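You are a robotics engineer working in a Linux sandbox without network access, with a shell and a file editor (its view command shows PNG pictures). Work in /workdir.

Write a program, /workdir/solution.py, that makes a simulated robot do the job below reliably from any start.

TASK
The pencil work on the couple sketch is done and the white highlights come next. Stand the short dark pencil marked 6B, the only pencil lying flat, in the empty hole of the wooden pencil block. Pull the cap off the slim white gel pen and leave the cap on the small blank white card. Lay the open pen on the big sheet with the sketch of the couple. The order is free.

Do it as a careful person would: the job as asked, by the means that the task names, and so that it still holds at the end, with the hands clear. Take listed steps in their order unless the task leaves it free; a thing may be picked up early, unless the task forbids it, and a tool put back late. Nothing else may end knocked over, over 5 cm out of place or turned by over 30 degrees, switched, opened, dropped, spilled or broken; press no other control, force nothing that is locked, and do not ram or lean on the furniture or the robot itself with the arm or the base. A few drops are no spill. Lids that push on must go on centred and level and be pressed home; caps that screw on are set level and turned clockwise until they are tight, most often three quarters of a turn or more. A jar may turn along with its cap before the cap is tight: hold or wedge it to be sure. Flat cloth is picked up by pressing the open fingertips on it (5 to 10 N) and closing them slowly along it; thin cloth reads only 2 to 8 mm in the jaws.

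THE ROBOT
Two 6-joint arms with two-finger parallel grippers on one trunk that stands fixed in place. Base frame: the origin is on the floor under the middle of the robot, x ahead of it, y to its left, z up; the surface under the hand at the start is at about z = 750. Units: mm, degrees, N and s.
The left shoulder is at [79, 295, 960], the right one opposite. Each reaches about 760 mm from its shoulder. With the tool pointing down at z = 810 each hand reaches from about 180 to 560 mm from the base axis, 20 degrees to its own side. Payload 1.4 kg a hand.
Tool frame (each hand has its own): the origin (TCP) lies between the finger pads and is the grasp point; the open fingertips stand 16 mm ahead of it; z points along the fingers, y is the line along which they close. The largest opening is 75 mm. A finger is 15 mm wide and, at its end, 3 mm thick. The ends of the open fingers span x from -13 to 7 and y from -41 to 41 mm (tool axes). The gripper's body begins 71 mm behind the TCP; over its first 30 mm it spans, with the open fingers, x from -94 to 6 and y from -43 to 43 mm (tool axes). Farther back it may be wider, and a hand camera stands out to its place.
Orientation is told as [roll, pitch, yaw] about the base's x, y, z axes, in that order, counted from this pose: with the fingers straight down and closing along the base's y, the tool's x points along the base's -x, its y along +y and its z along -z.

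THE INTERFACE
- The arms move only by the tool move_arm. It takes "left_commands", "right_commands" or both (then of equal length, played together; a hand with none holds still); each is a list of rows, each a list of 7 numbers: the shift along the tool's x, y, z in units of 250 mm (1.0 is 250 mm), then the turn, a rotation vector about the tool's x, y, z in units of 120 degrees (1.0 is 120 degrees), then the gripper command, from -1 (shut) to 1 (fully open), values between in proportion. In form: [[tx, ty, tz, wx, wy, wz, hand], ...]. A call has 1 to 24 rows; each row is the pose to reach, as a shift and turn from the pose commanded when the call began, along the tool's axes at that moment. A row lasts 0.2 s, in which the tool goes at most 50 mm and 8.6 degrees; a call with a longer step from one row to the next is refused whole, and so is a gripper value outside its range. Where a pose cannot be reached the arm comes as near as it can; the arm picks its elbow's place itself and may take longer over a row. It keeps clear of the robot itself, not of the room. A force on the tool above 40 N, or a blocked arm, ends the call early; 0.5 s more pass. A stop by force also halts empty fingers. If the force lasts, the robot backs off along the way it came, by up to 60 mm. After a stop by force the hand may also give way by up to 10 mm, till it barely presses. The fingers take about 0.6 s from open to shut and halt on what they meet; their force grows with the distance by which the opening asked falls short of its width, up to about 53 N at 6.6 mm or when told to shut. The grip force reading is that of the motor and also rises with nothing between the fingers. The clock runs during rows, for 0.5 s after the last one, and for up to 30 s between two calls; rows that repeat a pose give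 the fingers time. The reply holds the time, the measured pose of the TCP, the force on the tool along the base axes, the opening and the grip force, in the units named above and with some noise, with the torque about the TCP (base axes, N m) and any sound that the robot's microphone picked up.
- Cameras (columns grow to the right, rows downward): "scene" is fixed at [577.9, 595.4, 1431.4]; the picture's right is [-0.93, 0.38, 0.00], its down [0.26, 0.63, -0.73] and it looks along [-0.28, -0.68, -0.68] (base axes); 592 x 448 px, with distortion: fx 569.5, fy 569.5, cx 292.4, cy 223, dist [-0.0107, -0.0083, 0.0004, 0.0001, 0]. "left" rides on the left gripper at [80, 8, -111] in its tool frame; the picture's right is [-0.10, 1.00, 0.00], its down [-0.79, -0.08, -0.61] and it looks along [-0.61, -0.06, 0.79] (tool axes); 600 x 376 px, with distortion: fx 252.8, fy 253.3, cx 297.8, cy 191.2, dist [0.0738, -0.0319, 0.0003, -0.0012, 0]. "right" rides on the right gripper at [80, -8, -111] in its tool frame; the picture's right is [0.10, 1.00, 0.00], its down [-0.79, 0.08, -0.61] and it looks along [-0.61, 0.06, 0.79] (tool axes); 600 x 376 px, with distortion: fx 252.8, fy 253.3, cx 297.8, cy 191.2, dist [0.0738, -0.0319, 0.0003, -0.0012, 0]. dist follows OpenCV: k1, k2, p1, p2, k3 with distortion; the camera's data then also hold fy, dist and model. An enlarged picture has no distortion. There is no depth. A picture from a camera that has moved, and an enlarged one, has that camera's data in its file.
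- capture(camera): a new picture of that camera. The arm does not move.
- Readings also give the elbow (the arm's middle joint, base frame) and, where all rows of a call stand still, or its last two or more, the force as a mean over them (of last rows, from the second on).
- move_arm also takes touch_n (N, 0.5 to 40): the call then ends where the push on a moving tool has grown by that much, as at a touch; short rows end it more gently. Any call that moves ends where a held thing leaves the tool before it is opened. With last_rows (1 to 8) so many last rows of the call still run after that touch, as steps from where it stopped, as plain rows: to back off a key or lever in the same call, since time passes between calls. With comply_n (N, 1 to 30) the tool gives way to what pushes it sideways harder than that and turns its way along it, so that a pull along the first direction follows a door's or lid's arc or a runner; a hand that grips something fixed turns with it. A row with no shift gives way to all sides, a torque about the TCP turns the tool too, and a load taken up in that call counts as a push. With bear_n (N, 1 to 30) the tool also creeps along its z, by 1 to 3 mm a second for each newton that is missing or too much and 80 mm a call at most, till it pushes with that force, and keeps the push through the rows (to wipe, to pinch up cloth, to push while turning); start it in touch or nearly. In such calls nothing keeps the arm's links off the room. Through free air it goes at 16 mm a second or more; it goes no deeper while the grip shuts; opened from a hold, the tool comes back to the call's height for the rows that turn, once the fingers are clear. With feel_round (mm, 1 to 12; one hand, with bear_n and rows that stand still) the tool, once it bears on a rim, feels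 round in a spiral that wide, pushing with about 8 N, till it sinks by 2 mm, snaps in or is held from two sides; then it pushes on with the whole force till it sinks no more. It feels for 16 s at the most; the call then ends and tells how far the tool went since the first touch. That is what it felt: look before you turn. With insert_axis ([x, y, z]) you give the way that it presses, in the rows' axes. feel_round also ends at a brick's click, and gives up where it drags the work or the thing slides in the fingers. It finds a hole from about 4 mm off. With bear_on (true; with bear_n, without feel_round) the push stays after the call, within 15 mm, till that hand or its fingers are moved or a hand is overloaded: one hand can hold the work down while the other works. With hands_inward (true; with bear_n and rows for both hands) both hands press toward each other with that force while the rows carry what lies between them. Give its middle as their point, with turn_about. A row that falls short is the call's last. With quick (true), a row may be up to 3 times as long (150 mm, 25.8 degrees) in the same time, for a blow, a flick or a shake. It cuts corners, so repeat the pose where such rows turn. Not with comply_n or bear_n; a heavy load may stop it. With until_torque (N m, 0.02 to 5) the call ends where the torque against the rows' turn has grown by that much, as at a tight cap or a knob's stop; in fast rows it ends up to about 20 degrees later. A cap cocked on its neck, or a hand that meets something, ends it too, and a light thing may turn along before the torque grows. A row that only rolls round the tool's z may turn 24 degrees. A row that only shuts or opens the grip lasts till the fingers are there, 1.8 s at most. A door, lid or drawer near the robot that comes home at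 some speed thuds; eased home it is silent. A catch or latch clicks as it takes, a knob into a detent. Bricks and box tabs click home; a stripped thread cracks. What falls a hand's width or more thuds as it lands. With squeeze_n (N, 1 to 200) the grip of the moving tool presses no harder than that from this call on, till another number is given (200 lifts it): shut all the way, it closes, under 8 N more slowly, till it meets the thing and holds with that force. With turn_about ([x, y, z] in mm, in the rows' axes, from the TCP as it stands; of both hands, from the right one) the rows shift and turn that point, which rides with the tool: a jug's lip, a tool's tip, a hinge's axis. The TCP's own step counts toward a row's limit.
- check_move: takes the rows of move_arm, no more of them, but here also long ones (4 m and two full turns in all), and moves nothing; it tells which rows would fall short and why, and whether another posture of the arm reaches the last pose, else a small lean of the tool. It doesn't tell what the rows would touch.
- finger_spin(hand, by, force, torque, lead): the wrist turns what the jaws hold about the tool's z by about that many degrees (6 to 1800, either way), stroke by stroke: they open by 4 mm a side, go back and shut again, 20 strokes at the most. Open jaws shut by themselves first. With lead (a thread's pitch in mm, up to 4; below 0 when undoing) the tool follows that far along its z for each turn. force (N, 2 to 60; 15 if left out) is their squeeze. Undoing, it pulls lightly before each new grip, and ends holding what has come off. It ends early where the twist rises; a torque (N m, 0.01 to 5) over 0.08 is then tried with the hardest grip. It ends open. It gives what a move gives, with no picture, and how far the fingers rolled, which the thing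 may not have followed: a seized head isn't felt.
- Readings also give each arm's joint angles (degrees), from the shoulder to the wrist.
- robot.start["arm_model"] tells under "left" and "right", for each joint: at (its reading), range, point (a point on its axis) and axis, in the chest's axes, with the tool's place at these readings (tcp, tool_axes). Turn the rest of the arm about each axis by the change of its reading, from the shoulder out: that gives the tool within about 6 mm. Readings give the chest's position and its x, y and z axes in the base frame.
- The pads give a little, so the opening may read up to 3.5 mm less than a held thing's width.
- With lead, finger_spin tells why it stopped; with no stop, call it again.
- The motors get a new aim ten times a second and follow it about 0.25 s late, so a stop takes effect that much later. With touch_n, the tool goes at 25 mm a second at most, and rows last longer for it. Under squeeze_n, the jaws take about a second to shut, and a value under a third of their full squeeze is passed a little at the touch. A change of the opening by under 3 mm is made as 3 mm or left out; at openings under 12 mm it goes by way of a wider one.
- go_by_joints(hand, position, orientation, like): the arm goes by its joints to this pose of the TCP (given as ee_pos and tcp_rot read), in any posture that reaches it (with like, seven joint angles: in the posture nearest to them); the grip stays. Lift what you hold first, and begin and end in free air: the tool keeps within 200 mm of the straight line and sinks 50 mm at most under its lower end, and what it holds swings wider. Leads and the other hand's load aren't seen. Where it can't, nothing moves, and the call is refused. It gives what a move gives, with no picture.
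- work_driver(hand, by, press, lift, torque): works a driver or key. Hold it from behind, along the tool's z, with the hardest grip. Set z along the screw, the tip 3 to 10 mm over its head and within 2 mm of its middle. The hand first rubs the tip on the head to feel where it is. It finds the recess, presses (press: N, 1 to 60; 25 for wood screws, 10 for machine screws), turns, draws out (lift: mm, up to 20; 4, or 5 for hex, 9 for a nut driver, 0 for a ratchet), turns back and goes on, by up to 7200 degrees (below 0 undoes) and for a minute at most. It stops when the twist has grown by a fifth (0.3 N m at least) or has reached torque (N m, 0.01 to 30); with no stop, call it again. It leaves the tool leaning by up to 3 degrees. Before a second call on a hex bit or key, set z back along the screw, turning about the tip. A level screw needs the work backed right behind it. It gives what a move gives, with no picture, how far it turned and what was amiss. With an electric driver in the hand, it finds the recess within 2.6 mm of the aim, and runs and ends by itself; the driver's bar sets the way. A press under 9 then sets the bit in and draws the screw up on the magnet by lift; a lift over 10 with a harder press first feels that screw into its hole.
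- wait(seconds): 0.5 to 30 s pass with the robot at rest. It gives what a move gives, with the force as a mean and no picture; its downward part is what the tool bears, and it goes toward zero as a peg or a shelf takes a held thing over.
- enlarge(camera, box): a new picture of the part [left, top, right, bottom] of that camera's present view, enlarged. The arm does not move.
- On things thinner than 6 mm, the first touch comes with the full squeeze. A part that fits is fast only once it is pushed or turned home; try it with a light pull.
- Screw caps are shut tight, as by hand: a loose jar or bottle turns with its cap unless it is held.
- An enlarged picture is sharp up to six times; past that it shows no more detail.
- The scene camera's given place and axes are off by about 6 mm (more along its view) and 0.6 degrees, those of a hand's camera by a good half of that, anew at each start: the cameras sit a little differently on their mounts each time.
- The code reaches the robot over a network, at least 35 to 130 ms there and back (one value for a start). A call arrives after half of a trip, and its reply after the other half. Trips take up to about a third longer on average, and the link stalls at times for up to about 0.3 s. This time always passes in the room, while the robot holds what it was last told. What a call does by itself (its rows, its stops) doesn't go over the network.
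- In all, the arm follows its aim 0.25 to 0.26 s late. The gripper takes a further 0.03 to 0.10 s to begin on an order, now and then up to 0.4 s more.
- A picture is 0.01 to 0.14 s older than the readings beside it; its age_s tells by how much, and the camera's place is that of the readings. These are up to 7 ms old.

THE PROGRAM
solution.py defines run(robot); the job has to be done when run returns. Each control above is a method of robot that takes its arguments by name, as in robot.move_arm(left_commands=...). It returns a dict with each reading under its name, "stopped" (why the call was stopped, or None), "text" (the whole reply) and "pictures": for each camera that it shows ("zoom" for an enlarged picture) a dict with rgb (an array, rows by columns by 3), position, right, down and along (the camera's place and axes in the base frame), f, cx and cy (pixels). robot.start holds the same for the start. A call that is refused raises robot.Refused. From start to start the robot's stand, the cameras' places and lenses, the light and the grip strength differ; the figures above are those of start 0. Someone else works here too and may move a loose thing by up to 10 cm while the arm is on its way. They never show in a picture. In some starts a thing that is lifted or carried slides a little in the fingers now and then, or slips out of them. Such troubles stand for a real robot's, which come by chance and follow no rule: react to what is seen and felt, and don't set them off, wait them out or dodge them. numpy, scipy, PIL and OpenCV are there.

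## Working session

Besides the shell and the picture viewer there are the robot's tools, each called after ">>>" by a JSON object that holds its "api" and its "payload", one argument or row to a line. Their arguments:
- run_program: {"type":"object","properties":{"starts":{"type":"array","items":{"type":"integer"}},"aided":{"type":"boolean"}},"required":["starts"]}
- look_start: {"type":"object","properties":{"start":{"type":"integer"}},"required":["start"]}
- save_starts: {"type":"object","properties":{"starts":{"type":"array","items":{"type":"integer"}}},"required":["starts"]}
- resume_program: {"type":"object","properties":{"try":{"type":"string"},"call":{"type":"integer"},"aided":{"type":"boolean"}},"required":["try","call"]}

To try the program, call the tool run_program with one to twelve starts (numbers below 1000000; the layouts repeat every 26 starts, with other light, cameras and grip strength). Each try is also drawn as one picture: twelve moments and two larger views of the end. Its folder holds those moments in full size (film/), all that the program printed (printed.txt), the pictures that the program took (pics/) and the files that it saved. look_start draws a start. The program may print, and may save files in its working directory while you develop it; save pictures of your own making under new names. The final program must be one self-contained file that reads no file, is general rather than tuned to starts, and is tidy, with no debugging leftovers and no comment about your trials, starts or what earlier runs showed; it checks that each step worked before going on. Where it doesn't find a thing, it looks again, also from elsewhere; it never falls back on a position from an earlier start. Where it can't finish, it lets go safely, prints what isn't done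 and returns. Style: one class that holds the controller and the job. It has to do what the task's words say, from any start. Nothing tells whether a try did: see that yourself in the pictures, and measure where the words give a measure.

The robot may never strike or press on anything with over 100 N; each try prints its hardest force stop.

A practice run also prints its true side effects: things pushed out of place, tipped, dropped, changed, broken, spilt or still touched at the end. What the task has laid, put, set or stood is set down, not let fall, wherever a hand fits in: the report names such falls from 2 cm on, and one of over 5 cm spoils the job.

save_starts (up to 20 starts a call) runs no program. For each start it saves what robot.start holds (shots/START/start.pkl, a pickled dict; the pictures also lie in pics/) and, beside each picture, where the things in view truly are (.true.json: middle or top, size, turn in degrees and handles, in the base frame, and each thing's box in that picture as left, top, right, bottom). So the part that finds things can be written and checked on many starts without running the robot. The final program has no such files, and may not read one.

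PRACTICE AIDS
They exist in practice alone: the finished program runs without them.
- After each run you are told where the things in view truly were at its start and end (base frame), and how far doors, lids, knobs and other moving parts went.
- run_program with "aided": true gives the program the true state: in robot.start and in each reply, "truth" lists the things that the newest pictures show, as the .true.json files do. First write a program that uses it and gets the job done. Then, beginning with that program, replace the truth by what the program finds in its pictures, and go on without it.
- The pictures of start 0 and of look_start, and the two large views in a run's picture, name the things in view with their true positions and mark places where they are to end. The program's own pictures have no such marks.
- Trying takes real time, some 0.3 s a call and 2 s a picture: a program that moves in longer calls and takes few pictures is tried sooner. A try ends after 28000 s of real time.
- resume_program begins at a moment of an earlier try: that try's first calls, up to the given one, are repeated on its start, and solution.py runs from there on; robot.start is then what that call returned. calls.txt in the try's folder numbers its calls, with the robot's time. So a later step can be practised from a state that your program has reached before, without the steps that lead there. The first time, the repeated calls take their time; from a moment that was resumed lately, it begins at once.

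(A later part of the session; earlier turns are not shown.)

```bash
cd /workdir; ls; ls dev dev/parts runs; wc -l dev/parts/*; cat dev/parts/a_head.py
```

```text
dev
pics
runs
shots
solution.py
start0
dev:
build.py
camfit.py
colstat.py
edgefit.py
edit.py
errfit.py
errfit2.py
exp_white.txt
kin.py
mont.py
old_e_job.txt
parts
probe_base.py
replay.py
sol.py
startfits.pkl
summ.py
t_reg.py
t_rod.py

dev/parts:
a_head.py
b_motion.py
c_vision.py
d_rods.py
e_plan.py
f_job.py

runs:
003_start0
004_start0
004_start16
004_start19
005_start16
006_start4
007_start4
008_start0
008_start16
009_start1
009_start2
009_start3
010_start5
010_start6
010_start7
  260 dev/parts/a_head.py
  224 dev/parts/b_motion.py
  302 dev/parts/c_vision.py
  186 dev/parts/d_rods.py
  267 dev/parts/e_plan.py
  303 dev/parts/f_job.py
 1542 total
"""Stand the loose pencil in its block, uncap the gel pen, and put pen and cap in their places.

The arms' readings are some millimetres and degrees off. Every hand picture therefore refines a
model of those errors against the card, the sheet and the block, and all moves are planned in
that model. Lengths are in mm, angles in radians unless a name or a docstring says degrees.
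"""
from itertools import chain, product
from types import SimpleNamespace as Record

import cv2
import numpy as np
from scipy.ndimage import map_coordinates
from scipy.spatial import cKDTree
from scipy.spatial.transform import Rotation
import os, pickle, time  # dbg

SIDES = ("left", "right")
OTHER = {"left": "right", "right": "left"}
JOINTS = [0, 1, 3, 4, 5, 6]
UP = np.array([0.0, 0.0, 1.0])
FINGERS_DOWN = np.diag([-1.0, 1.0, -1.0])
TABLE = 750.0
PINCH = np.array([0.0, 0.0, 11.5])  # where the fingers hold a thing taken off the table
HOVER = 55.0
STIFFNESS = np.array([80.0, 80.0, 80.0, 10.0, 10.0, 10.0]) * 1e3  # of the joints, N mm a radian
MIDWAY = np.radians([25.0, 30.0, 100.0, 30.0, 90.0, 0.0])
PARKED = np.radians([-15.0, -8.0, 102.0, 70.0, 90.0, 0.0])

BOXES = {"card": (148.0, 105.0, 1.5), "sheet": (297.0, 210.0, 0.2), "block": (180.0, 50.0, 50.0)}
HOLES = np.arange(-70.0, 71.0, 28.0)  # along the block, from its middle
HOLE_DEPTH, HOLE_RIM = 42.0, 6.3
STANDING_HEIGHT = 185.0  # of the pencils in the block, over the table
RODS = {"pencil": (116.0, 3.6), "capped pen": (154.5, 5.0), "pen": (150.0, 4.8), "cap": (29.0, 5.8)}
PAINTED = (11.0, 99.0)  # the pencil's navy part, from its yellow end
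BUTT = 52.5  # from the middle of the pencil's yellow end to its own middle
CELLS = np.array(list(product(np.arange(160.0, 620.0, 12.0), np.arange(-460.0, 560.0, 12.0), [TABLE])))

# Spread of an arm's errors: joint zeros, joint sag, base shift, base tilt, camera shift and turn.
ERROR_SPREAD = np.concatenate([
    np.radians([0.7, 1.2, 1.2, 3.0, 2.0, 3.5]), np.radians([0.01, 0.1, 0.1, 0.5, 0.5, 0.5]),
    [10.0, 8.0, 6.0], np.radians([0.5, 1.0]), [3.0, 2.5, 3.5], np.radians([0.4, 0.4, 0.4])])
PLAY = np.concatenate([[0.8, 0.8, 0.8], np.radians([0.3, 0.3, 0.3])])  # anew in each picture
SLOT = {"left": np.arange(23), "right": np.arange(23, 46), "card": np.arange(46, 49),
        "sheet": np.arange(49, 52), "block": np.arange(52, 55)}


def turn(vector):
    return Rotation.from_rotvec(vector).as_matrix()


def turn_vector(matrix):
    return Rotation.from_matrix(matrix).as_rotvec()


def length(vectors):
    return np.linalg.norm(vectors, axis=-1)


def unit(vectors):
    return vectors / np.maximum(length(vectors), 1e-9)[..., None]


def heading(angle):
    return np.stack([np.cos(angle), np.sin(angle), np.zeros_like(angle, dtype=float)], axis=-1)


def bearing(vectors):
    return np.arctan2(vectors[..., 1], vectors[..., 0])


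def attitude(facing, lean):
    """Tool axes with the fingers leaning from straight down toward `facing` by `lean` degrees."""
    return turn(bearing(facing)[..., None] * UP) @ turn([0.0, -np.radians(lean), 0.0]) @ FINGERS_DOWN


def segment_distance(points, a, b):
    share = np.clip((points - a) @ (b - a) / ((b - a) @ (b - a)), 0.0, 1.0)
    return length(points - a - share[..., None] * (b - a))


def box_distance(points, low, high):
    beyond = np.maximum(np.array(low) - points, points - np.array(high))
    return length(np.maximum(beyond, 0.0)) + np.minimum(beyond.max(axis=-1), 0.0)


def sample(image, pixels):
    return map_coordinates(image, [pixels[..., 1], pixels[..., 0]], float, order=1, mode="nearest")


def robust_fit(residuals, prior, start=None, width=1.0, weight=1.0, rounds=4):
    """Gauss-Newton fit with Cauchy weights and a zero-mean prior given as an information matrix.

    Returns the solution, the information that the data add, and the cost.
    """
    x = np.zeros(len(prior)) if start is None else start.copy()
    steps = 1e-3 / np.sqrt(np.diag(prior))
    for _ in range(rounds):
        r = residuals(x)
        slope = np.array([(residuals(x + d) - r) / s for d, s in zip(np.diag(steps), steps)])
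        weighted = slope * weight / (1.0 + (r / width) ** 2)
        gained = weighted @ slope.T
        x -= np.linalg.solve(gained + prior, weighted @ r + prior @ x)
    cost = np.sum(weight * width ** 2 * np.log1p((residuals(x) / width) ** 2)) + x @ prior @ x
    return x, gained, cost


class Job:
    """The controller of both arms and the job that they do."""

    def __init__(self, robot):
        self.robot = robot
        self.reply = robot.start
        self.state = np.zeros(55)
        self.spread = np.diag(np.concatenate([ERROR_SPREAD, ERROR_SPREAD, np.ones(9)]) ** 2)
        self.mapped = set()  # the boxes whose place in the state is known
        self.rods = {}  # where pencil, pen and cap were last seen
        self.emptiness = np.zeros(len(HOLES))  # votes for the empty hole
        self.bare = np.zeros(len(CELLS), bool)  # the cells of the table on which nothing else lies
        self.held = dict.fromkeys(SIDES)
        self.done = set()
        self.random = np.random.default_rng(0)
        self.arms = {}
        for side in SIDES:
            self.set_up_arm(side)
        self.log = open('log.txt', 'w') if not isinstance(robot, Record) else None  # dbg
        self.shots = []  # dbg

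    def note(self, *a):  # dbg
        with np.printoptions(precision=1, suppress=True, linewidth=200):  # dbg
            print('%.0f #%d' % (self.reply['t'], len(self.shots)), *['%.2f' % x if isinstance(x, (float, np.floating)) else x for x in a], file=self.log, flush=True)  # dbg
  # dbg
    # ---------------------------------------------------------------- arm model

    def set_up_arm(self, side):
        model, picture = self.reply["arm_model"][side], self.reply["pictures"][side]
        chest, axes = np.array(self.reply["chest position"]), np.array(self.reply["chest axes"])
        place, tool = self.read_pose(side)
        grey = picture["rgb"][-70:-30, 220:400].reshape(-1, 3).mean(axis=0)  # the gripper's body
        arm = self.arms[side] = Record(
            zero=np.radians(model["at"])[JOINTS], limits=np.radians(model["range"])[JOINTS].T,
            points=np.array(model["point"])[JOINTS] @ axes + chest,
            axes=unit(np.array(model["axis"])[JOINTS] @ axes),
            tcp=np.array(model["tcp"]) @ axes + chest,
            tool=turn(turn_vector((np.array(model["tool_axes"]) @ axes).T)),
            eye=tool.T @ (picture["position"] - place), gaze=tool.T @ self.read_axes(picture),
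            lens=self.read_lens(picture), balance=(grey.mean() / grey) ** 0.8,
            grip=self.opening(side), adrift=False)
        arm.aim = self.joints(side)

    def read_pose(self, side):
        angles = Rotation.from_euler("xyz", self.reply[side + "_tcp_rot"], degrees=True)
        return np.array(self.reply[side + "_ee_pos"]), angles.as_matrix() @ FINGERS_DOWN

    def opening(self, side):
        return float(self.reply[side + "_opening"])

    def joints(self, side):
        """The present joint angles, refined by the tool's pose, which reads more finely."""
        coarse = np.radians(self.reply[side + "_joint angles"])[JOINTS]
        return self.converge(side, *self.read_pose(side), coarse, self.nominal)[0]

    def nominal(self, side, q):
        """Tool place, tool axes, joint points and joint axes as the motors have them."""
        arm = self.arms[side]
        shift = np.zeros(q.shape[:-1] + (3,))
        axes = np.broadcast_to(np.eye(3), q.shape[:-1] + (3, 3))
        points, spins = [], []
        for i, (point, spin) in enumerate(zip(arm.points, arm.axes)):
            points.append(axes @ point + shift)
            spins.append(axes @ spin)
            axes = axes @ turn((q[..., i, None] - arm.zero[i]) * spin)
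            shift = points[-1] - axes @ point
        return axes @ arm.tcp + shift, axes @ arm.tool, np.stack(points, -2), np.stack(spins, -2)

    def actual(self, side, q, errors=None):
        """The same with the arm's errors, as far as they are known."""
        errors = self.state[SLOT[side]] if errors is None else errors
        place, _, points, spins = self.nominal(side, q)
        hand = 0.4 * place + 0.6 * points[..., 5, :]
        lever = -np.cross(spins, hand[..., None, :] - points)[..., 2] / 100.0
        place, tool, points, spins = self.nominal(side, q + errors[:6] + errors[6:12] * lever)
        tilt, base = turn([errors[15], errors[16], 0.0]), self.arms[side].points[0]
        shift = base - tilt @ base + errors[12:15]
        return place @ tilt.T + shift, tilt @ tool, points @ tilt.T + shift, spins @ tilt.T

    def pose(self, side):
        """Where the pinch is now, and the tool's axes."""
        place, tool = self.actual(side, self.joints(side))[:2]
        return place + tool @ PINCH, tool

    def converge(self, side, place, tool, q, model):
        """Joint angles for one or many poses by damped Newton steps, and what they miss by."""
        low, high = self.arms[side].limits
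        q = np.broadcast_to(q, place.shape[:-1] + (6,))
        for _ in range(25):
            at, axes, points, spins = model(side, q)
            miss = np.concatenate([place - at, 200.0 * turn_vector(tool @ axes.swapaxes(-1, -2))], -1)
            if length(miss).max() < 0.02:
                break
            slope = np.concatenate([np.cross(spins, at[..., None, :] - points), 200.0 * spins], -1)
            step = np.linalg.solve(slope @ slope.swapaxes(-1, -2) + 20.0 * np.eye(6), slope @ miss[..., None])
            step = step[..., 0] / np.maximum(1.0, 2.0 * np.abs(step).max(axis=-2))
            q = np.clip(q + step, low - 0.05, high + 0.05)
        return q, length(miss)

    def solve(self, side, pinch, tool, seed=MIDWAY, margin=2.0):
        """Joint angles that bring the pinch to a pose, `margin` degrees off their ends, or None."""
        q, miss = self.converge(side, pinch - tool @ PINCH, tool, seed, self.actual)
        return q if miss < 0.5 and self.leeway(side, q) >= margin else None

    def leeway(self, side, q):
        """Degrees to the nearest joint end, stretched elbow or folded wrist."""
        low, high = self.arms[side].limits
        return np.degrees(np.min([np.minimum(q - low, high - q).min(axis=-1),
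                                  q[..., 2] - 0.45, q[..., 4] - 0.25, 2.9 - q[..., 4]], axis=0))

    def comfort(self, side, pinch, tool):
        """The leeway in one or many poses, 0 where they are out of reach."""
        q, miss = self.converge(side, pinch - tool @ PINCH, tool, MIDWAY, self.actual)
        return np.where(miss < 0.5, np.maximum(self.leeway(side, q), 0.0), 0.0)

    def in_reach(self, point, radius):
        return any(length((point - arm.points[0])[:2]) < radius for arm in self.arms.values())

    def arm_distance(self, side, q, opening, points, loaded=False):
        """Distance of points from the fingers, the gripper, its camera, the links and any load."""
        place, tool, joints, _ = self.actual(side, q)
        local = (points - place) @ tool
        x, y, back = local[..., 0], np.abs(local[..., 1]) - opening / 2, 16.0 - local[..., 2]
        camera = self.arms[side].eye - 15.0 * self.arms[side].gaze[:, 2]
        parts = [np.max([-back, back - 87.0, x - 7.0, 0.7 * (-9.0 - back - x), -y,
                         0.96 * (y - 3.0 - 0.28 * back)], axis=0),
                 box_distance(local, (-94.0, -50.0, -105.0), (6.0, 50.0, -66.0)),
                 segment_distance(local, np.array([-44.0, 0.0, -120.0]), camera) - 10.0,
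                 length(local - camera) - 18.0,
                 segment_distance(points, joints[5], joints[4]) - 38.0]
        parts += [segment_distance(points, joints[i], joints[i + 1]) - 48.0 for i in (1, 2, 3)]
        if loaded and self.held[side]:
            parts.append(segment_distance(local - PINCH, *self.rod_points(self.held[side], 2)) - 7.0)
        return np.min(parts, axis=0)

    def arm_balls(self, side, q, opening):
        """Centres and radii of balls that stand for the hand, the forearm and what is held."""
        place, tool, joints, _ = self.actual(side, q)
        balls = [(*(self.arms[side].eye - 15.0 * self.arms[side].gaze[:, 2]), 18.0),
                 (50.0, 0.0, -120.0, 12.0)]
        for back, way in product((0.0, 25.0, 50.0, 78.0), (-1.0, 1.0)):
            y = way * (opening / 2 + 3.0 + 0.28 * back)
            balls += [(x, y, 16.0 - back, 0.0) for x in (7.0, -back / 2, -9.0 - back)]
        balls += product((-86.0, -58.0, -30.0, -2.0), (-42.0, -14.0, 14.0, 42.0), (-74.0, -97.0), [8.0])
        if self.held[side]:
            rod = self.held[side]
            size, radius = RODS[rod.kind]
            balls += [(*(PINCH + rod.centre + s * size * rod.axis), radius)
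                      for s in np.linspace(-0.5, 0.5, 7)]
        balls = np.array(balls)
        links = [joints[5], joints[4], *np.linspace(joints[3], joints[2], 5)]
        return (np.vstack([place + balls[:, :3] @ tool.T, links]),
                np.concatenate([balls[:, 3], [38.0, 40.0], np.full(5, 48.0)]))
```

```bash
cd /workdir; cat dev/parts/b_motion.py
```

```text
    # ---------------------------------------------------------------- motion

    def drive(self, paths, pace=35.0, rest=0):
        """Move one or both arms through joint waypoints, `pace` mm a row. False if cut short."""
        corners = {side: np.array([self.arms[side].aim, *path]) for side, path in paths.items()}
        progress = {}
        for side, qs in corners.items():
            shares = np.linspace(0.0, len(qs) - 1.0, 10 * len(qs))
            corners[side] = qs = np.array([np.interp(shares, range(len(qs)), q) for q in qs.T]).T
            places, tools = self.nominal(side, qs)[:2]
            turns = length(turn_vector(tools[1:] @ tools[:-1].transpose(0, 2, 1)))
            steps = np.maximum(length(np.diff(places, axis=0)) / pace, turns / 0.125)
            progress[side] = np.concatenate([[0.0], np.cumsum(steps + 1e-9)])
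        count = int(np.ceil(max(done[-1] for done in progress.values())))
        marks = np.minimum(np.arange(1, count + rest + 1) / count, 1.0)
        for first in range(0, len(marks), 20):
            commands = {}
            for side, qs in corners.items():
                arm, done = self.arms[side], progress[side] / progress[side][-1]
                rows = np.array([np.interp(marks[first:first + 20], done, q) for q in qs.T]).T
                place, tool = self.nominal(side, arm.aim)[:2]
                places, tools = self.nominal(side, rows)[:2]
                commands[side + "_commands"] = np.column_stack([
                    (places - place) @ tool / 250.0, np.degrees(turn_vector(tool.T @ tools)) / 120.0,
                    np.full(len(rows), np.clip(arm.grip / 37.5 - 1.0, -1.0, 1.0))]).tolist()
                arm.aim = rows[-1]
            self.reply = self.robot.move_arm(**commands)
            if self.reply["stopped"] or "out of reach" in self.reply["text"]:
                self.note('CUT', self.reply['stopped'], [l for l in self.reply['text'].split('\n') if not l.startswith(('left_', 'right_', 't:', 'chest', 'left joints allow', 'right joints allow'))])  # dbg
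                for side in paths:
                    self.arms[side].aim, self.arms[side].adrift = self.joints(side), True
                return False
        return True

    def anchor(self, side):
        """After a move was cut short, give the arm a known aim again. It must be in free air."""
        arm = self.arms[side]
        if arm.adrift:
            arm.aim, arm.adrift = self.joints(side), False
            try:
                self.reply = self.robot.go_by_joints(
                    hand=side, position=self.reply[side + "_ee_pos"],
                    orientation=self.reply[side + "_tcp_rot"], like=self.reply[side + "_joint angles"])
                self.note('anchored', side, np.degrees(self.joints(side) - arm.aim))  # dbg
            except self.robot.Refused:
                self.note('anchor refused')  # dbg
                arm.adrift = True

    def grip(self, sides, opening, rest=4):
        for side in sides:
            self.arms[side].grip = opening
        self.drive({side: [self.arms[side].aim] for side in sides}, rest=rest)

    def aimed_pose(self, side, q=None):
        place, tool = self.actual(side, self.arms[side].aim if q is None else q)[:2]
        return place + tool @ PINCH, tool

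    def line(self, side, q, pinch, tool):
        """Joint waypoints of a straight move from a posture to a pose, or None."""
        start, axes = self.aimed_pose(side, q)
        swing = turn_vector(tool @ axes.T)
        count = int(max(length(pinch - start) / 20.0, length(swing) / 0.15)) + 1
        path = []
        for share in np.arange(1, count + 1) / count:
            q = self.solve(side, start + share * (pinch - start), turn(share * swing) @ axes, q, 0.5)
            if q is None:
                return None
            path.append(q)
        return path

    def glide(self, poses, pace=15.0, rest=0):
        """Move one or both hands straight to poses. False if that can't be done or is cut short."""
        paths = {side: self.line(side, self.arms[side].aim, *pose) for side, pose in poses.items()}
        return all(paths.values()) and self.drive(paths, pace, rest)

    def shift(self, sides, offset, pace=15.0):
        poses = {side: self.aimed_pose(side) for side in sides}
        return self.glide({side: (place + offset, tool) for side, (place, tool) in poses.items()}, pace)

    def leverage(self, side, q, point):
        """How a point that rides with the hand moves with each joint."""
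        _, _, joints, spins = self.actual(side, q)
        return np.cross(spins, point - joints)

    def nudge(self, side, point, offset):
        """Shift a point that rides with the hand a little. The soft wrist keeps its aim, and so keeps still."""
        q = self.arms[side].aim.copy()
        q[:3] += np.linalg.solve(self.leverage(side, q, point)[:3].T, offset)
        return self.drive({side: [q]}, 6.0)

    def strained(self, side, q, force):
        """The aim that makes the soft joints pull with a force while the hand is held in posture `q`."""
        return q + self.leverage(side, q, self.aimed_pose(side, q)[0]) @ force / STIFFNESS

    def clearance(self, side, q, other_q=None, opening=None):
        """Room round an arm in a posture: over the table, and to all that stands up from it."""
        centres, radii = self.arm_balls(side, q, self.opening(side) if opening is None else opening)
        other = OTHER[side]
        other_q = self.arms[other].aim if other_q is None else other_q
        outside = -box_distance(centres[:, :2], (-500.0, -470.0), (640.0, 560.0))  # unknown things
        gaps = [self.arm_distance(other, other_q, self.opening(other), centres, True) - 15.0,
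                box_distance(centres, (-200.0, -420.0, 820.0), (140.0, 420.0, 900.0)),  # own mount
                np.maximum(outside, centres[:, 2] - TABLE - 130.0)]
        if "block" in self.mapped:
            origin, axes = self.box_frame("block")
            local, half = (centres - origin) @ axes, np.array(BOXES["block"]) * (0.5, 0.5, 1.0)
            row = np.array([HOLES[-1] + 10.0, 10.0, STANDING_HEIGHT])
            gaps += [box_distance(local, -half, half), box_distance(local, -row, row)]
        return np.array([np.min(centres[:, 2] - radii) - TABLE, np.min(np.array(gaps) - radii)])

    def routes(self, side, goal):
        """Ways to a posture, the most direct first."""
        start = self.arms[side].aim
        straight = self.line(side, start, *self.aimed_pose(side, goal))
        if straight and np.allclose(straight[-1], goal, atol=0.02):
            yield straight
        yield [goal]
        ends = [([], [])]
        for level in TABLE + np.array([60.0, 110.0, 170.0, 240.0, 290.0]):
            up, down = (self.line(side, q, place + max(level - place[2], 0.0) * UP, tool) or []
                        for q in (start, goal) for place, tool in [self.aimed_pose(side, q)])
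            ends.append((up, down[::-1]))
            yield up + down[::-1] + [goal]
        for _ in range(300):
            up, down = (ends[self.random.integers(len(ends))][i] for i in (0, 1))
            vias = [q + self.random.normal((-0.2, -0.4, 0.1, 0.0, 0.0, 0.0), 0.3)
                    for q in ([(start + goal) / 2], [start, goal])[self.random.integers(2)]]
            if all(self.leeway(side, q) > 3.0 for q in vias):
                yield up + vias + down + [goal]

    def travel(self, side, goal, pace=35.0):
        """Go to a posture by a way that keeps clear of everything known."""
        self.anchor(side)
        start = self.arms[side].aim
        room = self.clearance(side, goal)
        if room.min() < 2.0:
            self.note('NO ROOM', side, np.degrees(goal), room)  # dbg
            return False
        needed = np.min([(30.0, 30.0), self.clearance(side, start), room], axis=0) - 3.0
        for n, route in enumerate(self.routes(side, goal)):
            qs = [start, *route]
            steps = (q for a, b in zip(qs, qs[1:])
                     for q in np.linspace(a, b, 2 + int(np.abs(b - a).max() / 0.05))[1:])
            if all(np.all(self.clearance(side, q) > needed) for q in steps):
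                self.note('travel', side, 'route', n, 'to', self.aimed_pose(side, goal)[0], np.degrees(goal), 'needed', needed)  # dbg
                return self.drive({side: route}, pace)
        self.note('NO ROUTE', side, np.degrees(goal), needed)  # dbg
        return False

    def park(self, side):
        return np.allclose(self.arms[side].aim, PARKED, atol=0.03) or self.travel(side, PARKED)

    def settle(self, poses, tolerance=1.5, tries=3):
        """Work off the joints' friction till the hands stand over their places."""
        for _ in range(tries):
            misses = {side: (pose[0] - self.pose(side)[0]) * (1, 1, 0) for side, pose in poses.items()}
            aims = {side: self.aimed_pose(side) for side in poses if length(misses[side]) > tolerance}
            if not aims or not self.glide({side: (place + 0.8 * misses[side], tool)
                                           for side, (place, tool) in aims.items()}):
                return

    @staticmethod
    def touch_height(tool):
        """Height of the pinch when the fingertips rest on the table."""
        corners = np.array([[7.0, 0.0, 16.0], [-9.0, 0.0, 16.0]]) - PINCH
        return TABLE - np.min(tool[..., 2, :] @ corners.T, axis=-1)

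    def touch_down(self, poses, clear=-99.0):
        """Lower the hands onto their poses till the table stops them, or till they are `clear` mm over it."""
        going = dict(poses)
        for depth in (-5.0, 0.0, 3.0, 6.0, 9.0, 12.0, 15.0, 19.0, 23.0):
            before, aims = {side: self.pose(side)[0] for side in going}, {}
            for side, (place, tool) in going.items():
                miss = place - before[side]
                aim = self.aimed_pose(side)[0] + 0.7 * miss * (miss[2] < -5.0)
                aims[side] = (np.array([aim[0], aim[1], place[2] - depth]), tool)
            if not self.glide(aims, 6.0):
                return False
            for side, (place, _) in list(going.items()):
                height = self.pose(side)[0][2]
                self.note('  down', side, depth, self.pose(side)[0] - going[side][0], np.degrees(turn_vector(self.pose(side)[1] @ going[side][1].T)), self.reply[side + '_ft_force'])  # dbg
                stalled = before[side][2] - height < 0.9 and height - aims[side][0][2] > 7.5
                if stalled or height < place[2] + clear:
                    del going[side]
            if not going:
                break
        return True

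    def learn_touch(self, side):
        """Refine an arm's errors by the fact that its fingertips rest on the table."""
        q, slot = self.joints(side), SLOT[side]
        trials = self.state[slot] + np.vstack([np.zeros(len(slot)), np.diag(1e-3 * ERROR_SPREAD)])
        gaps = np.array([(place + tool @ PINCH)[2] - self.touch_height(tool)
                         for place, tool, *_ in (self.actual(side, q, errors) for errors in trials)])
        slope = (gaps[1:] - gaps[0]) / (1e-3 * ERROR_SPREAD)
        linked = self.spread[:, slot] @ slope
        variance = linked[slot] @ slope + 1.5
        self.note('touch', side, gaps[0], 'sigma', np.sqrt(variance))  # dbg
        if gaps[0] ** 2 < 12.0 * variance:
            self.state = self.state - linked * gaps[0] / variance
            self.spread = self.spread - np.outer(linked, linked) / variance

    def vantage(self, side, points, suits, other_q=None, opening=0.0):
        """A clear posture from which a hand's camera sees all points, or None.

        `suits` scores the offsets of camera places from the points' middle; below zero is unfit.
        """
        qs = np.radians(self.random.uniform((-45, -40, 35, -30, 40, -105), (85, 75, 165, 84, 140, 105), (60000, 6)))
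        eyes, gazes = self.camera(side, qs)
        local = np.einsum("npi,nij->npj", points - eyes[:, None], gazes)
        flat = local[..., :2] / np.maximum(local[..., 2:], 1e-3)
        framed = np.all((np.abs(flat[..., 0]) < 0.9) & (flat[..., 1] > -0.6) & (flat[..., 1] < 0.1), axis=1)
        score = np.where(framed, suits(eyes - points.mean(axis=0)), -1.0)
        order = np.argsort(0.15 * length(qs - self.arms[side].aim) + 0.5 * np.abs(flat[:, 0, 0]) - score)
        other = OTHER[side]
        other_q = self.arms[other].aim if other_q is None else other_q
        for i in order[score[order] > 0][:400]:
            view = Record(camera=side, lens=self.arms[side].lens, eye=eyes[i], axes=gazes[i],
                          q={side: qs[i], other: other_q}, openings={side: opening, other: self.opening(other)})
            if self.clearance(side, qs[i], other_q, opening).min() > 45.0 and self.visible(view, points, 6.0).all():
                self.note('vantage', side, eyes[i] - points.mean(axis=0), score[i])  # dbg
                return qs[i]
        return None
```

```bash
cd /workdir; cat dev/parts/c_vision.py
```

```text
    # ---------------------------------------------------------------- cameras

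    @staticmethod
    def read_axes(picture):
        return turn(turn_vector(np.array([picture["right"], picture["down"], picture["along"]]).T))

    @staticmethod
    def read_lens(picture):
        return Record(focal=np.array([picture["f"], picture.get("fy", picture["f"])]),
                      centre=np.array([picture["cx"], picture["cy"]]),
                      dist=np.array(picture.get("dist", np.zeros(5)), float),
                      size=np.array(picture["rgb"].shape[1::-1]))

    def camera(self, side, q, errors=None):
        """Place and axes of a hand's camera."""
        errors = self.state[SLOT[side]] if errors is None else errors
        place, tool = self.actual(side, q, errors)[:2]
        arm = self.arms[side]
        return place + tool @ (arm.eye + errors[17:20]), tool @ turn(errors[20:23]) @ arm.gaze

    def develop(self, camera, picture):
        """A picture as a view: camera pose, brightness, yellowness and warmth (red over blue)."""
        view = Record(camera=camera, lens=self.read_lens(picture),
                      eye=np.array(picture["position"], float), axes=self.read_axes(picture),
                      q={side: self.joints(side) for side in SIDES},
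                      openings={side: self.opening(side) for side in SIDES}, boxes=set())
        rgb = cv2.GaussianBlur(np.asarray(picture["rgb"], np.float32), (0, 0), 0.7)
        if camera in SIDES:
            view.eye, view.axes = self.camera(camera, view.q[camera])
            clipped = np.clip((rgb.min(axis=2, keepdims=True) - 235.0) / 15.0, 0.0, 1.0)
            rgb = rgb * self.arms[camera].balance ** (1.0 - clipped)
        view.light, view.yellow = rgb[..., 0], rgb[..., 1] - rgb[..., 2]
        view.warmth = np.log((rgb[..., 0] + 6.0) / (rgb[..., 2] + 6.0))
        view.rgb = picture["rgb"]  # dbg
        if self.log: cv2.imwrite('v%03d_%s.png' % (len(self.shots) + 1, camera[0]), picture["rgb"][..., ::-1])  # dbg
        self.shots.append((camera, {k: v for k, v in picture.items() if k != 'rgb'}, {k: v for k, v in self.reply.items() if k not in ('pictures', 'text')}, self.state.copy(), self.spread.copy(), set(self.mapped), pickle.dumps((self.rods, self.held, self.emptiness, self.bare))))  # dbg
        return view

    def look(self, camera):
        view = self.develop(camera, self.robot.capture(camera=camera)["pictures"][camera])
        if camera in SIDES:
            self.register(view)
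        return view

    def zoom(self, view, points, border):
        """An enlarged view of points with `border` mm round them. The camera must not have moved."""
        pixels, size = self.project(view, points), view.lens.size
        border = border * view.lens.focal[0] / length(points - view.eye).min()
        span = size * np.clip(((np.ptp(pixels, axis=0) + 2 * border) / size).max(), 1 / 6, 1.0)
        low = np.clip((pixels.min(axis=0) + pixels.max(axis=0) - span) / 2, 0, size - span)
        reply = self.robot.enlarge(camera=view.camera, box=[int(v) for v in (*low, *(low + span))])
        close = self.develop(view.camera, reply["pictures"]["zoom"])
        close.eye, close.axes = view.eye, view.axes
        return close

    @staticmethod
    def project(view, points):
        local = (points - view.eye) @ view.axes
        flat = local[..., :2] / np.maximum(local[..., 2:], 1e-3)
        k1, k2, p1, p2 = view.lens.dist[:4]
        r2 = np.minimum(np.sum(flat ** 2, axis=-1, keepdims=True), 2.5)
        skew = np.clip(flat, -2.0, 2.0) @ np.array([[p2], [p1]])
        bent = flat * (1.0 + k1 * r2 + k2 * r2 ** 2 + 2.0 * skew) + r2 * np.array([p2, p1])
        return bent * view.lens.focal + view.lens.centre

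    @staticmethod
    def rays(view, pixels):
        flat = (np.asarray(pixels, float) - view.lens.centre) / view.lens.focal
        straight = cv2.undistortPoints(flat.reshape(-1, 1, 2), np.eye(3), view.lens.dist)
        return unit(straight.reshape(flat.shape) @ view.axes.T[:2] + view.axes[:, 2])

    def on_level(self, view, pixels, height):
        rays = self.rays(view, pixels)
        return view.eye + rays * (height - view.eye[2]) / np.minimum(rays[..., 2:], -0.02)

    def in_frame(self, view, points, border=3.0):
        pixels = self.project(view, points)
        return np.all((pixels > border) & (pixels < view.lens.size - 1 - border), axis=-1)

    def visible(self, view, points, margin=4.0):
        """Which points are in the picture and behind neither arm."""
        seen = self.in_frame(view, points)
        sight = points - view.eye
        for side in SIDES:
            if side == view.camera:
                shares = np.minimum(np.arange(45.0, 170.0, 5.0) / length(sight)[:, None], 1.0)
            else:
                shares = np.linspace(0.05, 1.0, 40)[None]
            way = view.eye + shares[..., None] * sight[:, None]
            seen &= self.arm_distance(side, view.q[side], view.openings[side], way).min(axis=1) > margin
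        return seen

    @staticmethod
    def blobs(mask, smallest):
        """The pixels of each connected patch of a mask."""
        count, labels, stats, _ = cv2.connectedComponentsWithStats(mask.astype(np.uint8))
        for label in range(1, count):
            left, top, width, height, area = stats[label]
            if area >= smallest:
                rows, columns = np.nonzero(labels[top:top + height, left:left + width] == label)
                yield np.column_stack([columns + left, rows + top])

    # ---------------------------------------------------------------- card, sheet and block

    def box_frame(self, name, place=None):
        x, y, yaw = self.state[SLOT[name]] if place is None else place
        return np.array([x, y, TABLE]), turn(yaw * UP)

    def box_gap(self, name, points):
        """Distance of points from a box's footprint, below zero inside it."""
        origin, axes = self.box_frame(name)
        half = np.array(BOXES[name][:2]) / 2
        return box_distance(((points - origin) @ axes)[..., :2], -half, half)

    def box_mask(self, view, name, border):
        """The pixels that a mapped box covers."""
        mask = np.zeros(view.light.shape, np.uint8)
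        if name in self.mapped:
            origin, axes = self.box_frame(name)
            size = np.array(BOXES[name]) + (2 * border, 2 * border, 0.0)
            shares = np.linspace(-0.5, 0.5, 15)
            points = origin + (np.array(list(product(shares, shares, (0, 1)))) * size) @ axes.T
            points = points[self.in_frame(view, points, -2.0 * view.lens.focal[0])]
            if len(points) > 2:
                cv2.fillConvexPoly(mask, cv2.convexHull(np.int32(self.project(view, points).round())), 1)
        return mask > 0

    @staticmethod
    def outline(name, eye):
        """Points on a box's silhouette seen from `eye`, and their edges' directions, in its frame."""
        half = np.array(BOXES[name]) / 2
        eye = eye - half[2] * UP
        rounded = half - (0.8 if name == "block" else 0.0)
        points, ways = [], []
        for along, a, b in ((0, 1, 2), (1, 0, 2), (2, 0, 1)):
            for sign_a, sign_b in product((-1, 1), repeat=2):
                if (sign_a * eye[a] > half[a]) != (sign_b * eye[b] > half[b]):
                    middle = rounded * (sign_a * np.eye(3)[a] + sign_b * np.eye(3)[b]) + half[2] * UP
                    for step in np.arange(6.0 - half[along], half[along] - 5.0, 5.0):
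                        points.append(middle + step * np.eye(3)[along])
                        ways.append(np.eye(3)[along])
        return np.array(points), np.array(ways)

    @staticmethod
    def find_edges(view, name, pixels, normals, reach):
        """The step from the box's colour down to the dark table along each normal."""
        offsets = np.arange(-reach - 2.0, reach + 2.1, 0.5)
        lines = pixels[:, None] + normals[:, None] * offsets[:, None]
        light, warmth = sample(view.light, lines), sample(view.warmth, lines)[:, :-8]
        drop = light[:, 2:-6] - light[:, 6:-2]
        coloured = warmth > 0.14 if name == "block" else np.abs(warmth) < 0.17
        valid = coloured & (drop > 20.0) & (light[:, :-8] > 1.4 * light[:, 8:])
        score = valid * drop * (1.0 - 0.6 * np.abs(offsets[4:-4]) / reach)
        rows, best = np.arange(len(pixels)), score.argmax(axis=1)
        near = np.clip(best[:, None] + np.arange(-3, 4), 0, drop.shape[1] - 1)
        weights = drop[rows[:, None], near]
        weights = np.maximum(weights - 0.6 * weights.max(axis=1, keepdims=True), 1e-6)
        offset = np.sum(weights * offsets[4:-4][near], axis=1) / weights.sum(axis=1)
        return pixels + normals * offset[:, None], score[rows, best] > 0

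    def trace(self, view, name, place):
        """Fit a box to the edges near `place`. Gives its edge points, or None if it isn't there."""
        origin, axes = self.box_frame(name, place)
        prior = np.diag(np.array([25.0, 25.0, 6.0, 0.03, 0.03, 0.2]) ** -2.0)
        shift = np.zeros(6)

        def placed(local, shift):
            return origin + shift[:3] + local @ (turn(shift[3:]) @ axes).T

        for reach in (24.0, 14.0, 8.0, 4.0, 3.0):
            eye = (view.eye - origin - shift[:3]) @ turn(shift[3:]) @ axes
            local, ways = self.outline(name, eye)
            if reach in (24.0, 8.0, 3.0) or len(seen) != len(local):
                seen = self.visible(view, placed(local, shift)) if len(local) else np.zeros(0, bool)
            if seen.sum() < 20:
                return None
            local, ways = local[seen], ways[seen]
            pixels = self.project(view, placed(local, shift))
            normals = unit(self.project(view, placed(local + ways, shift)) - pixels)[:, ::-1] * (1, -1)
            core = 0.98 * local + 0.01 * BOXES[name][2] * UP
            normals *= np.sign(np.sum(normals * (pixels - self.project(view, placed(core, shift))), 1))[:, None]
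            edges, found = self.find_edges(view, name, pixels, normals, reach)
            if found.sum() < 15:
                return None

            def misses(shift):
                return np.sum((self.project(view, placed(local, shift)) - edges) * normals, axis=1)

            shift = robust_fit(misses, prior, shift, reach / 5, found * 4.0 / reach ** 2, 3)[0]
        good = found & (np.abs(misses(shift)) < 1.5)
        crosswise = np.sort(ways[good].sum(axis=0))[-2]
        if good.mean() < 0.55 or crosswise < 4 or abs(shift[2]) > 22 or length(shift[3:5]) > 0.14:
            return None
        return Record(local=local[good], edges=edges[good], normals=normals[good],
                      place=np.asarray(place) + shift[[0, 1, 5]],
                      share=good.sum() / len(seen), match=good.mean())

    def discover(self, view, name):
        """Search the whole picture for a box."""
        long, short, height = BOXES[name]
        coloured = view.warmth > 0.16 if name == "block" else np.abs(view.warmth) < 0.14
        guesses, best = [], None
        for level in (200.0, 165.0, 130.0):
            mask = (coloured & (view.light > level)).astype(np.uint8)
            for pixels in self.blobs(cv2.morphologyEx(mask, cv2.MORPH_OPEN, np.ones((5, 5))), 500):
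                points = self.on_level(view, pixels[::3], TABLE + 0.7 * height)
                centre, (a, b), degrees = cv2.minAreaRect(np.float32(points[:, :2]))
                guess = np.array([*centre, np.radians(degrees + (90 if b > a else 0))])
                fits = 0.65 * long < max(a, b) < 1.3 * long + height and \
                    0.6 * short < min(a, b) < 1.3 * short + 1.5 * height
                taken = any(self.box_gap(other, points.mean(axis=0)) < 0 for other in self.mapped - {name})
                near = self.in_reach(points.mean(axis=0), 700.0 if name == "sheet" else 520.0)
                if fits and near and not taken and all(length(guess[:2] - g[:2]) > 4 for g in guesses):
                    guesses.append(guess)
        for guess in guesses:
            found = self.trace(view, name, guess)
            least = best.share if best else 0.8 if name == "card" else 0.6
            if found and found.share > least and found.match > (0.65 if name == "block" else 0.8):
                if name != "card" or self.is_blank(view, name, found.place):
                    best = found
        return best

    def is_blank(self, view, name, place):
        origin, axes = self.box_frame(name, place)
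        shares = np.linspace(-0.3, 0.3, 25)
        points = origin + (np.array(list(product(shares, shares, [1]))) * BOXES[name]) @ axes.T
        light = sample(view.light, self.project(view, points[self.visible(view, points)]))
        return len(light) > 0 and np.percentile(light, 2) > 0.8 * np.median(light)

    def register(self, view):
        """Refine the arm's errors, the boxes' places and the view's pose by the boxes in view."""
        traces = {}
        for name in BOXES:
            found = self.trace(view, name, self.state[SLOT[name]]) if name in self.mapped else None
            found = found or self.discover(view, name)
            if found:
                turns = round((found.place[2] - self.state[SLOT[name]][2]) / np.pi)
                found.place[2] -= turns * np.pi
                found.local = found.local @ turn(turns * np.pi * UP)
                traces[name] = found
        if not traces:
            self.note('reg', view.camera, 'nothing')  # dbg
            return
        new = set(traces) - self.mapped
        best = self.adjust(view, traces, new)
        if best.cost > 40.0:
            for name in set(traces) - new:
                if traces[name].share > 0.4:
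                    other = self.adjust(view, traces, new | {name})
                else:
                    other = self.adjust(view, {n: t for n, t in traces.items() if n != name}, new)
                self.note('  moved?', name, best.cost, other.cost)  # dbg
                other.cost += 25.0
                best = min(best, other, key=lambda fit: fit.cost)
        self.note('reg', view.camera, {n: round(float(t.share), 2) for n, t in traces.items()}, 'cost', best.cost, 'd', self.actual(view.camera, view.q[view.camera], best.state[SLOT[view.camera]])[0] - self.actual(view.camera, view.q[view.camera])[0])  # dbg
        if best.cost < 90.0:
            self.state, self.spread, view.eye, view.axes = best.state, best.spread, best.eye, best.axes
            self.mapped |= new
            view.boxes = best.boxes

    def adjust(self, view, traces, moved):
        """One filter update from a view's edge points, with the places of `moved` boxes left free."""
        side, state, spread = view.camera, self.state.copy(), self.spread.copy()
        spread[SLOT[side], SLOT[side]] += (0.03 * ERROR_SPREAD) ** 2
        for name in traces:
            slot = SLOT[name]
            spread[slot, slot] += np.array([0.2, 0.2, 0.001]) ** 2
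            if name in moved:
                state[slot] = traces[name].place
                spread[slot, :] = spread[:, slot] = 0.0
                spread[slot, slot] = np.array([60.0, 60.0, 0.5]) ** 2
        used = np.concatenate([SLOT[name] for name in (side, *traces)])
        before = np.diag(np.concatenate([np.zeros(len(used)), PLAY ** 2]))
        before[:-6, :-6] = spread[np.ix_(used, used)]
        prior = np.linalg.inv(before)

        def apply(change):
            trial = state.copy()
            trial[used] += change[:-6]
            eye, axes = self.camera(side, view.q[side], trial[SLOT[side]])
            return Record(state=trial, spread=spread, cost=0.0, lens=view.lens, boxes=set(traces),
                          eye=eye + change[-6:-3], axes=turn(change[-3:]) @ axes)

        def misses(change):
            trial, parts = apply(change), []
            for name, found in traces.items():
                origin, axes = self.box_frame(name, trial.state[SLOT[name]])
                pixels = self.project(trial, origin + found.local @ axes.T)
                parts.append(np.sum((pixels - found.edges) * found.normals, axis=1))
            return np.concatenate(parts)

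        if not traces:
            return apply(np.zeros(len(prior)))
        change, gained, cost = robust_fit(misses, prior, None, 8.0, 0.4, 2)
        change, gained, cost = robust_fit(misses, prior, change, 1.5, 0.4, 2)
        gain = spread[:, used] @ prior[:-6, :-6]
        narrowed = (before - np.linalg.inv(prior + gained))[:-6, :-6]
        result = apply(change)
        result.state, result.cost = state + gain @ change[:-6], cost
        result.spread = spread - gain @ (narrowed + narrowed.T) @ gain.T / 2
        return result
```

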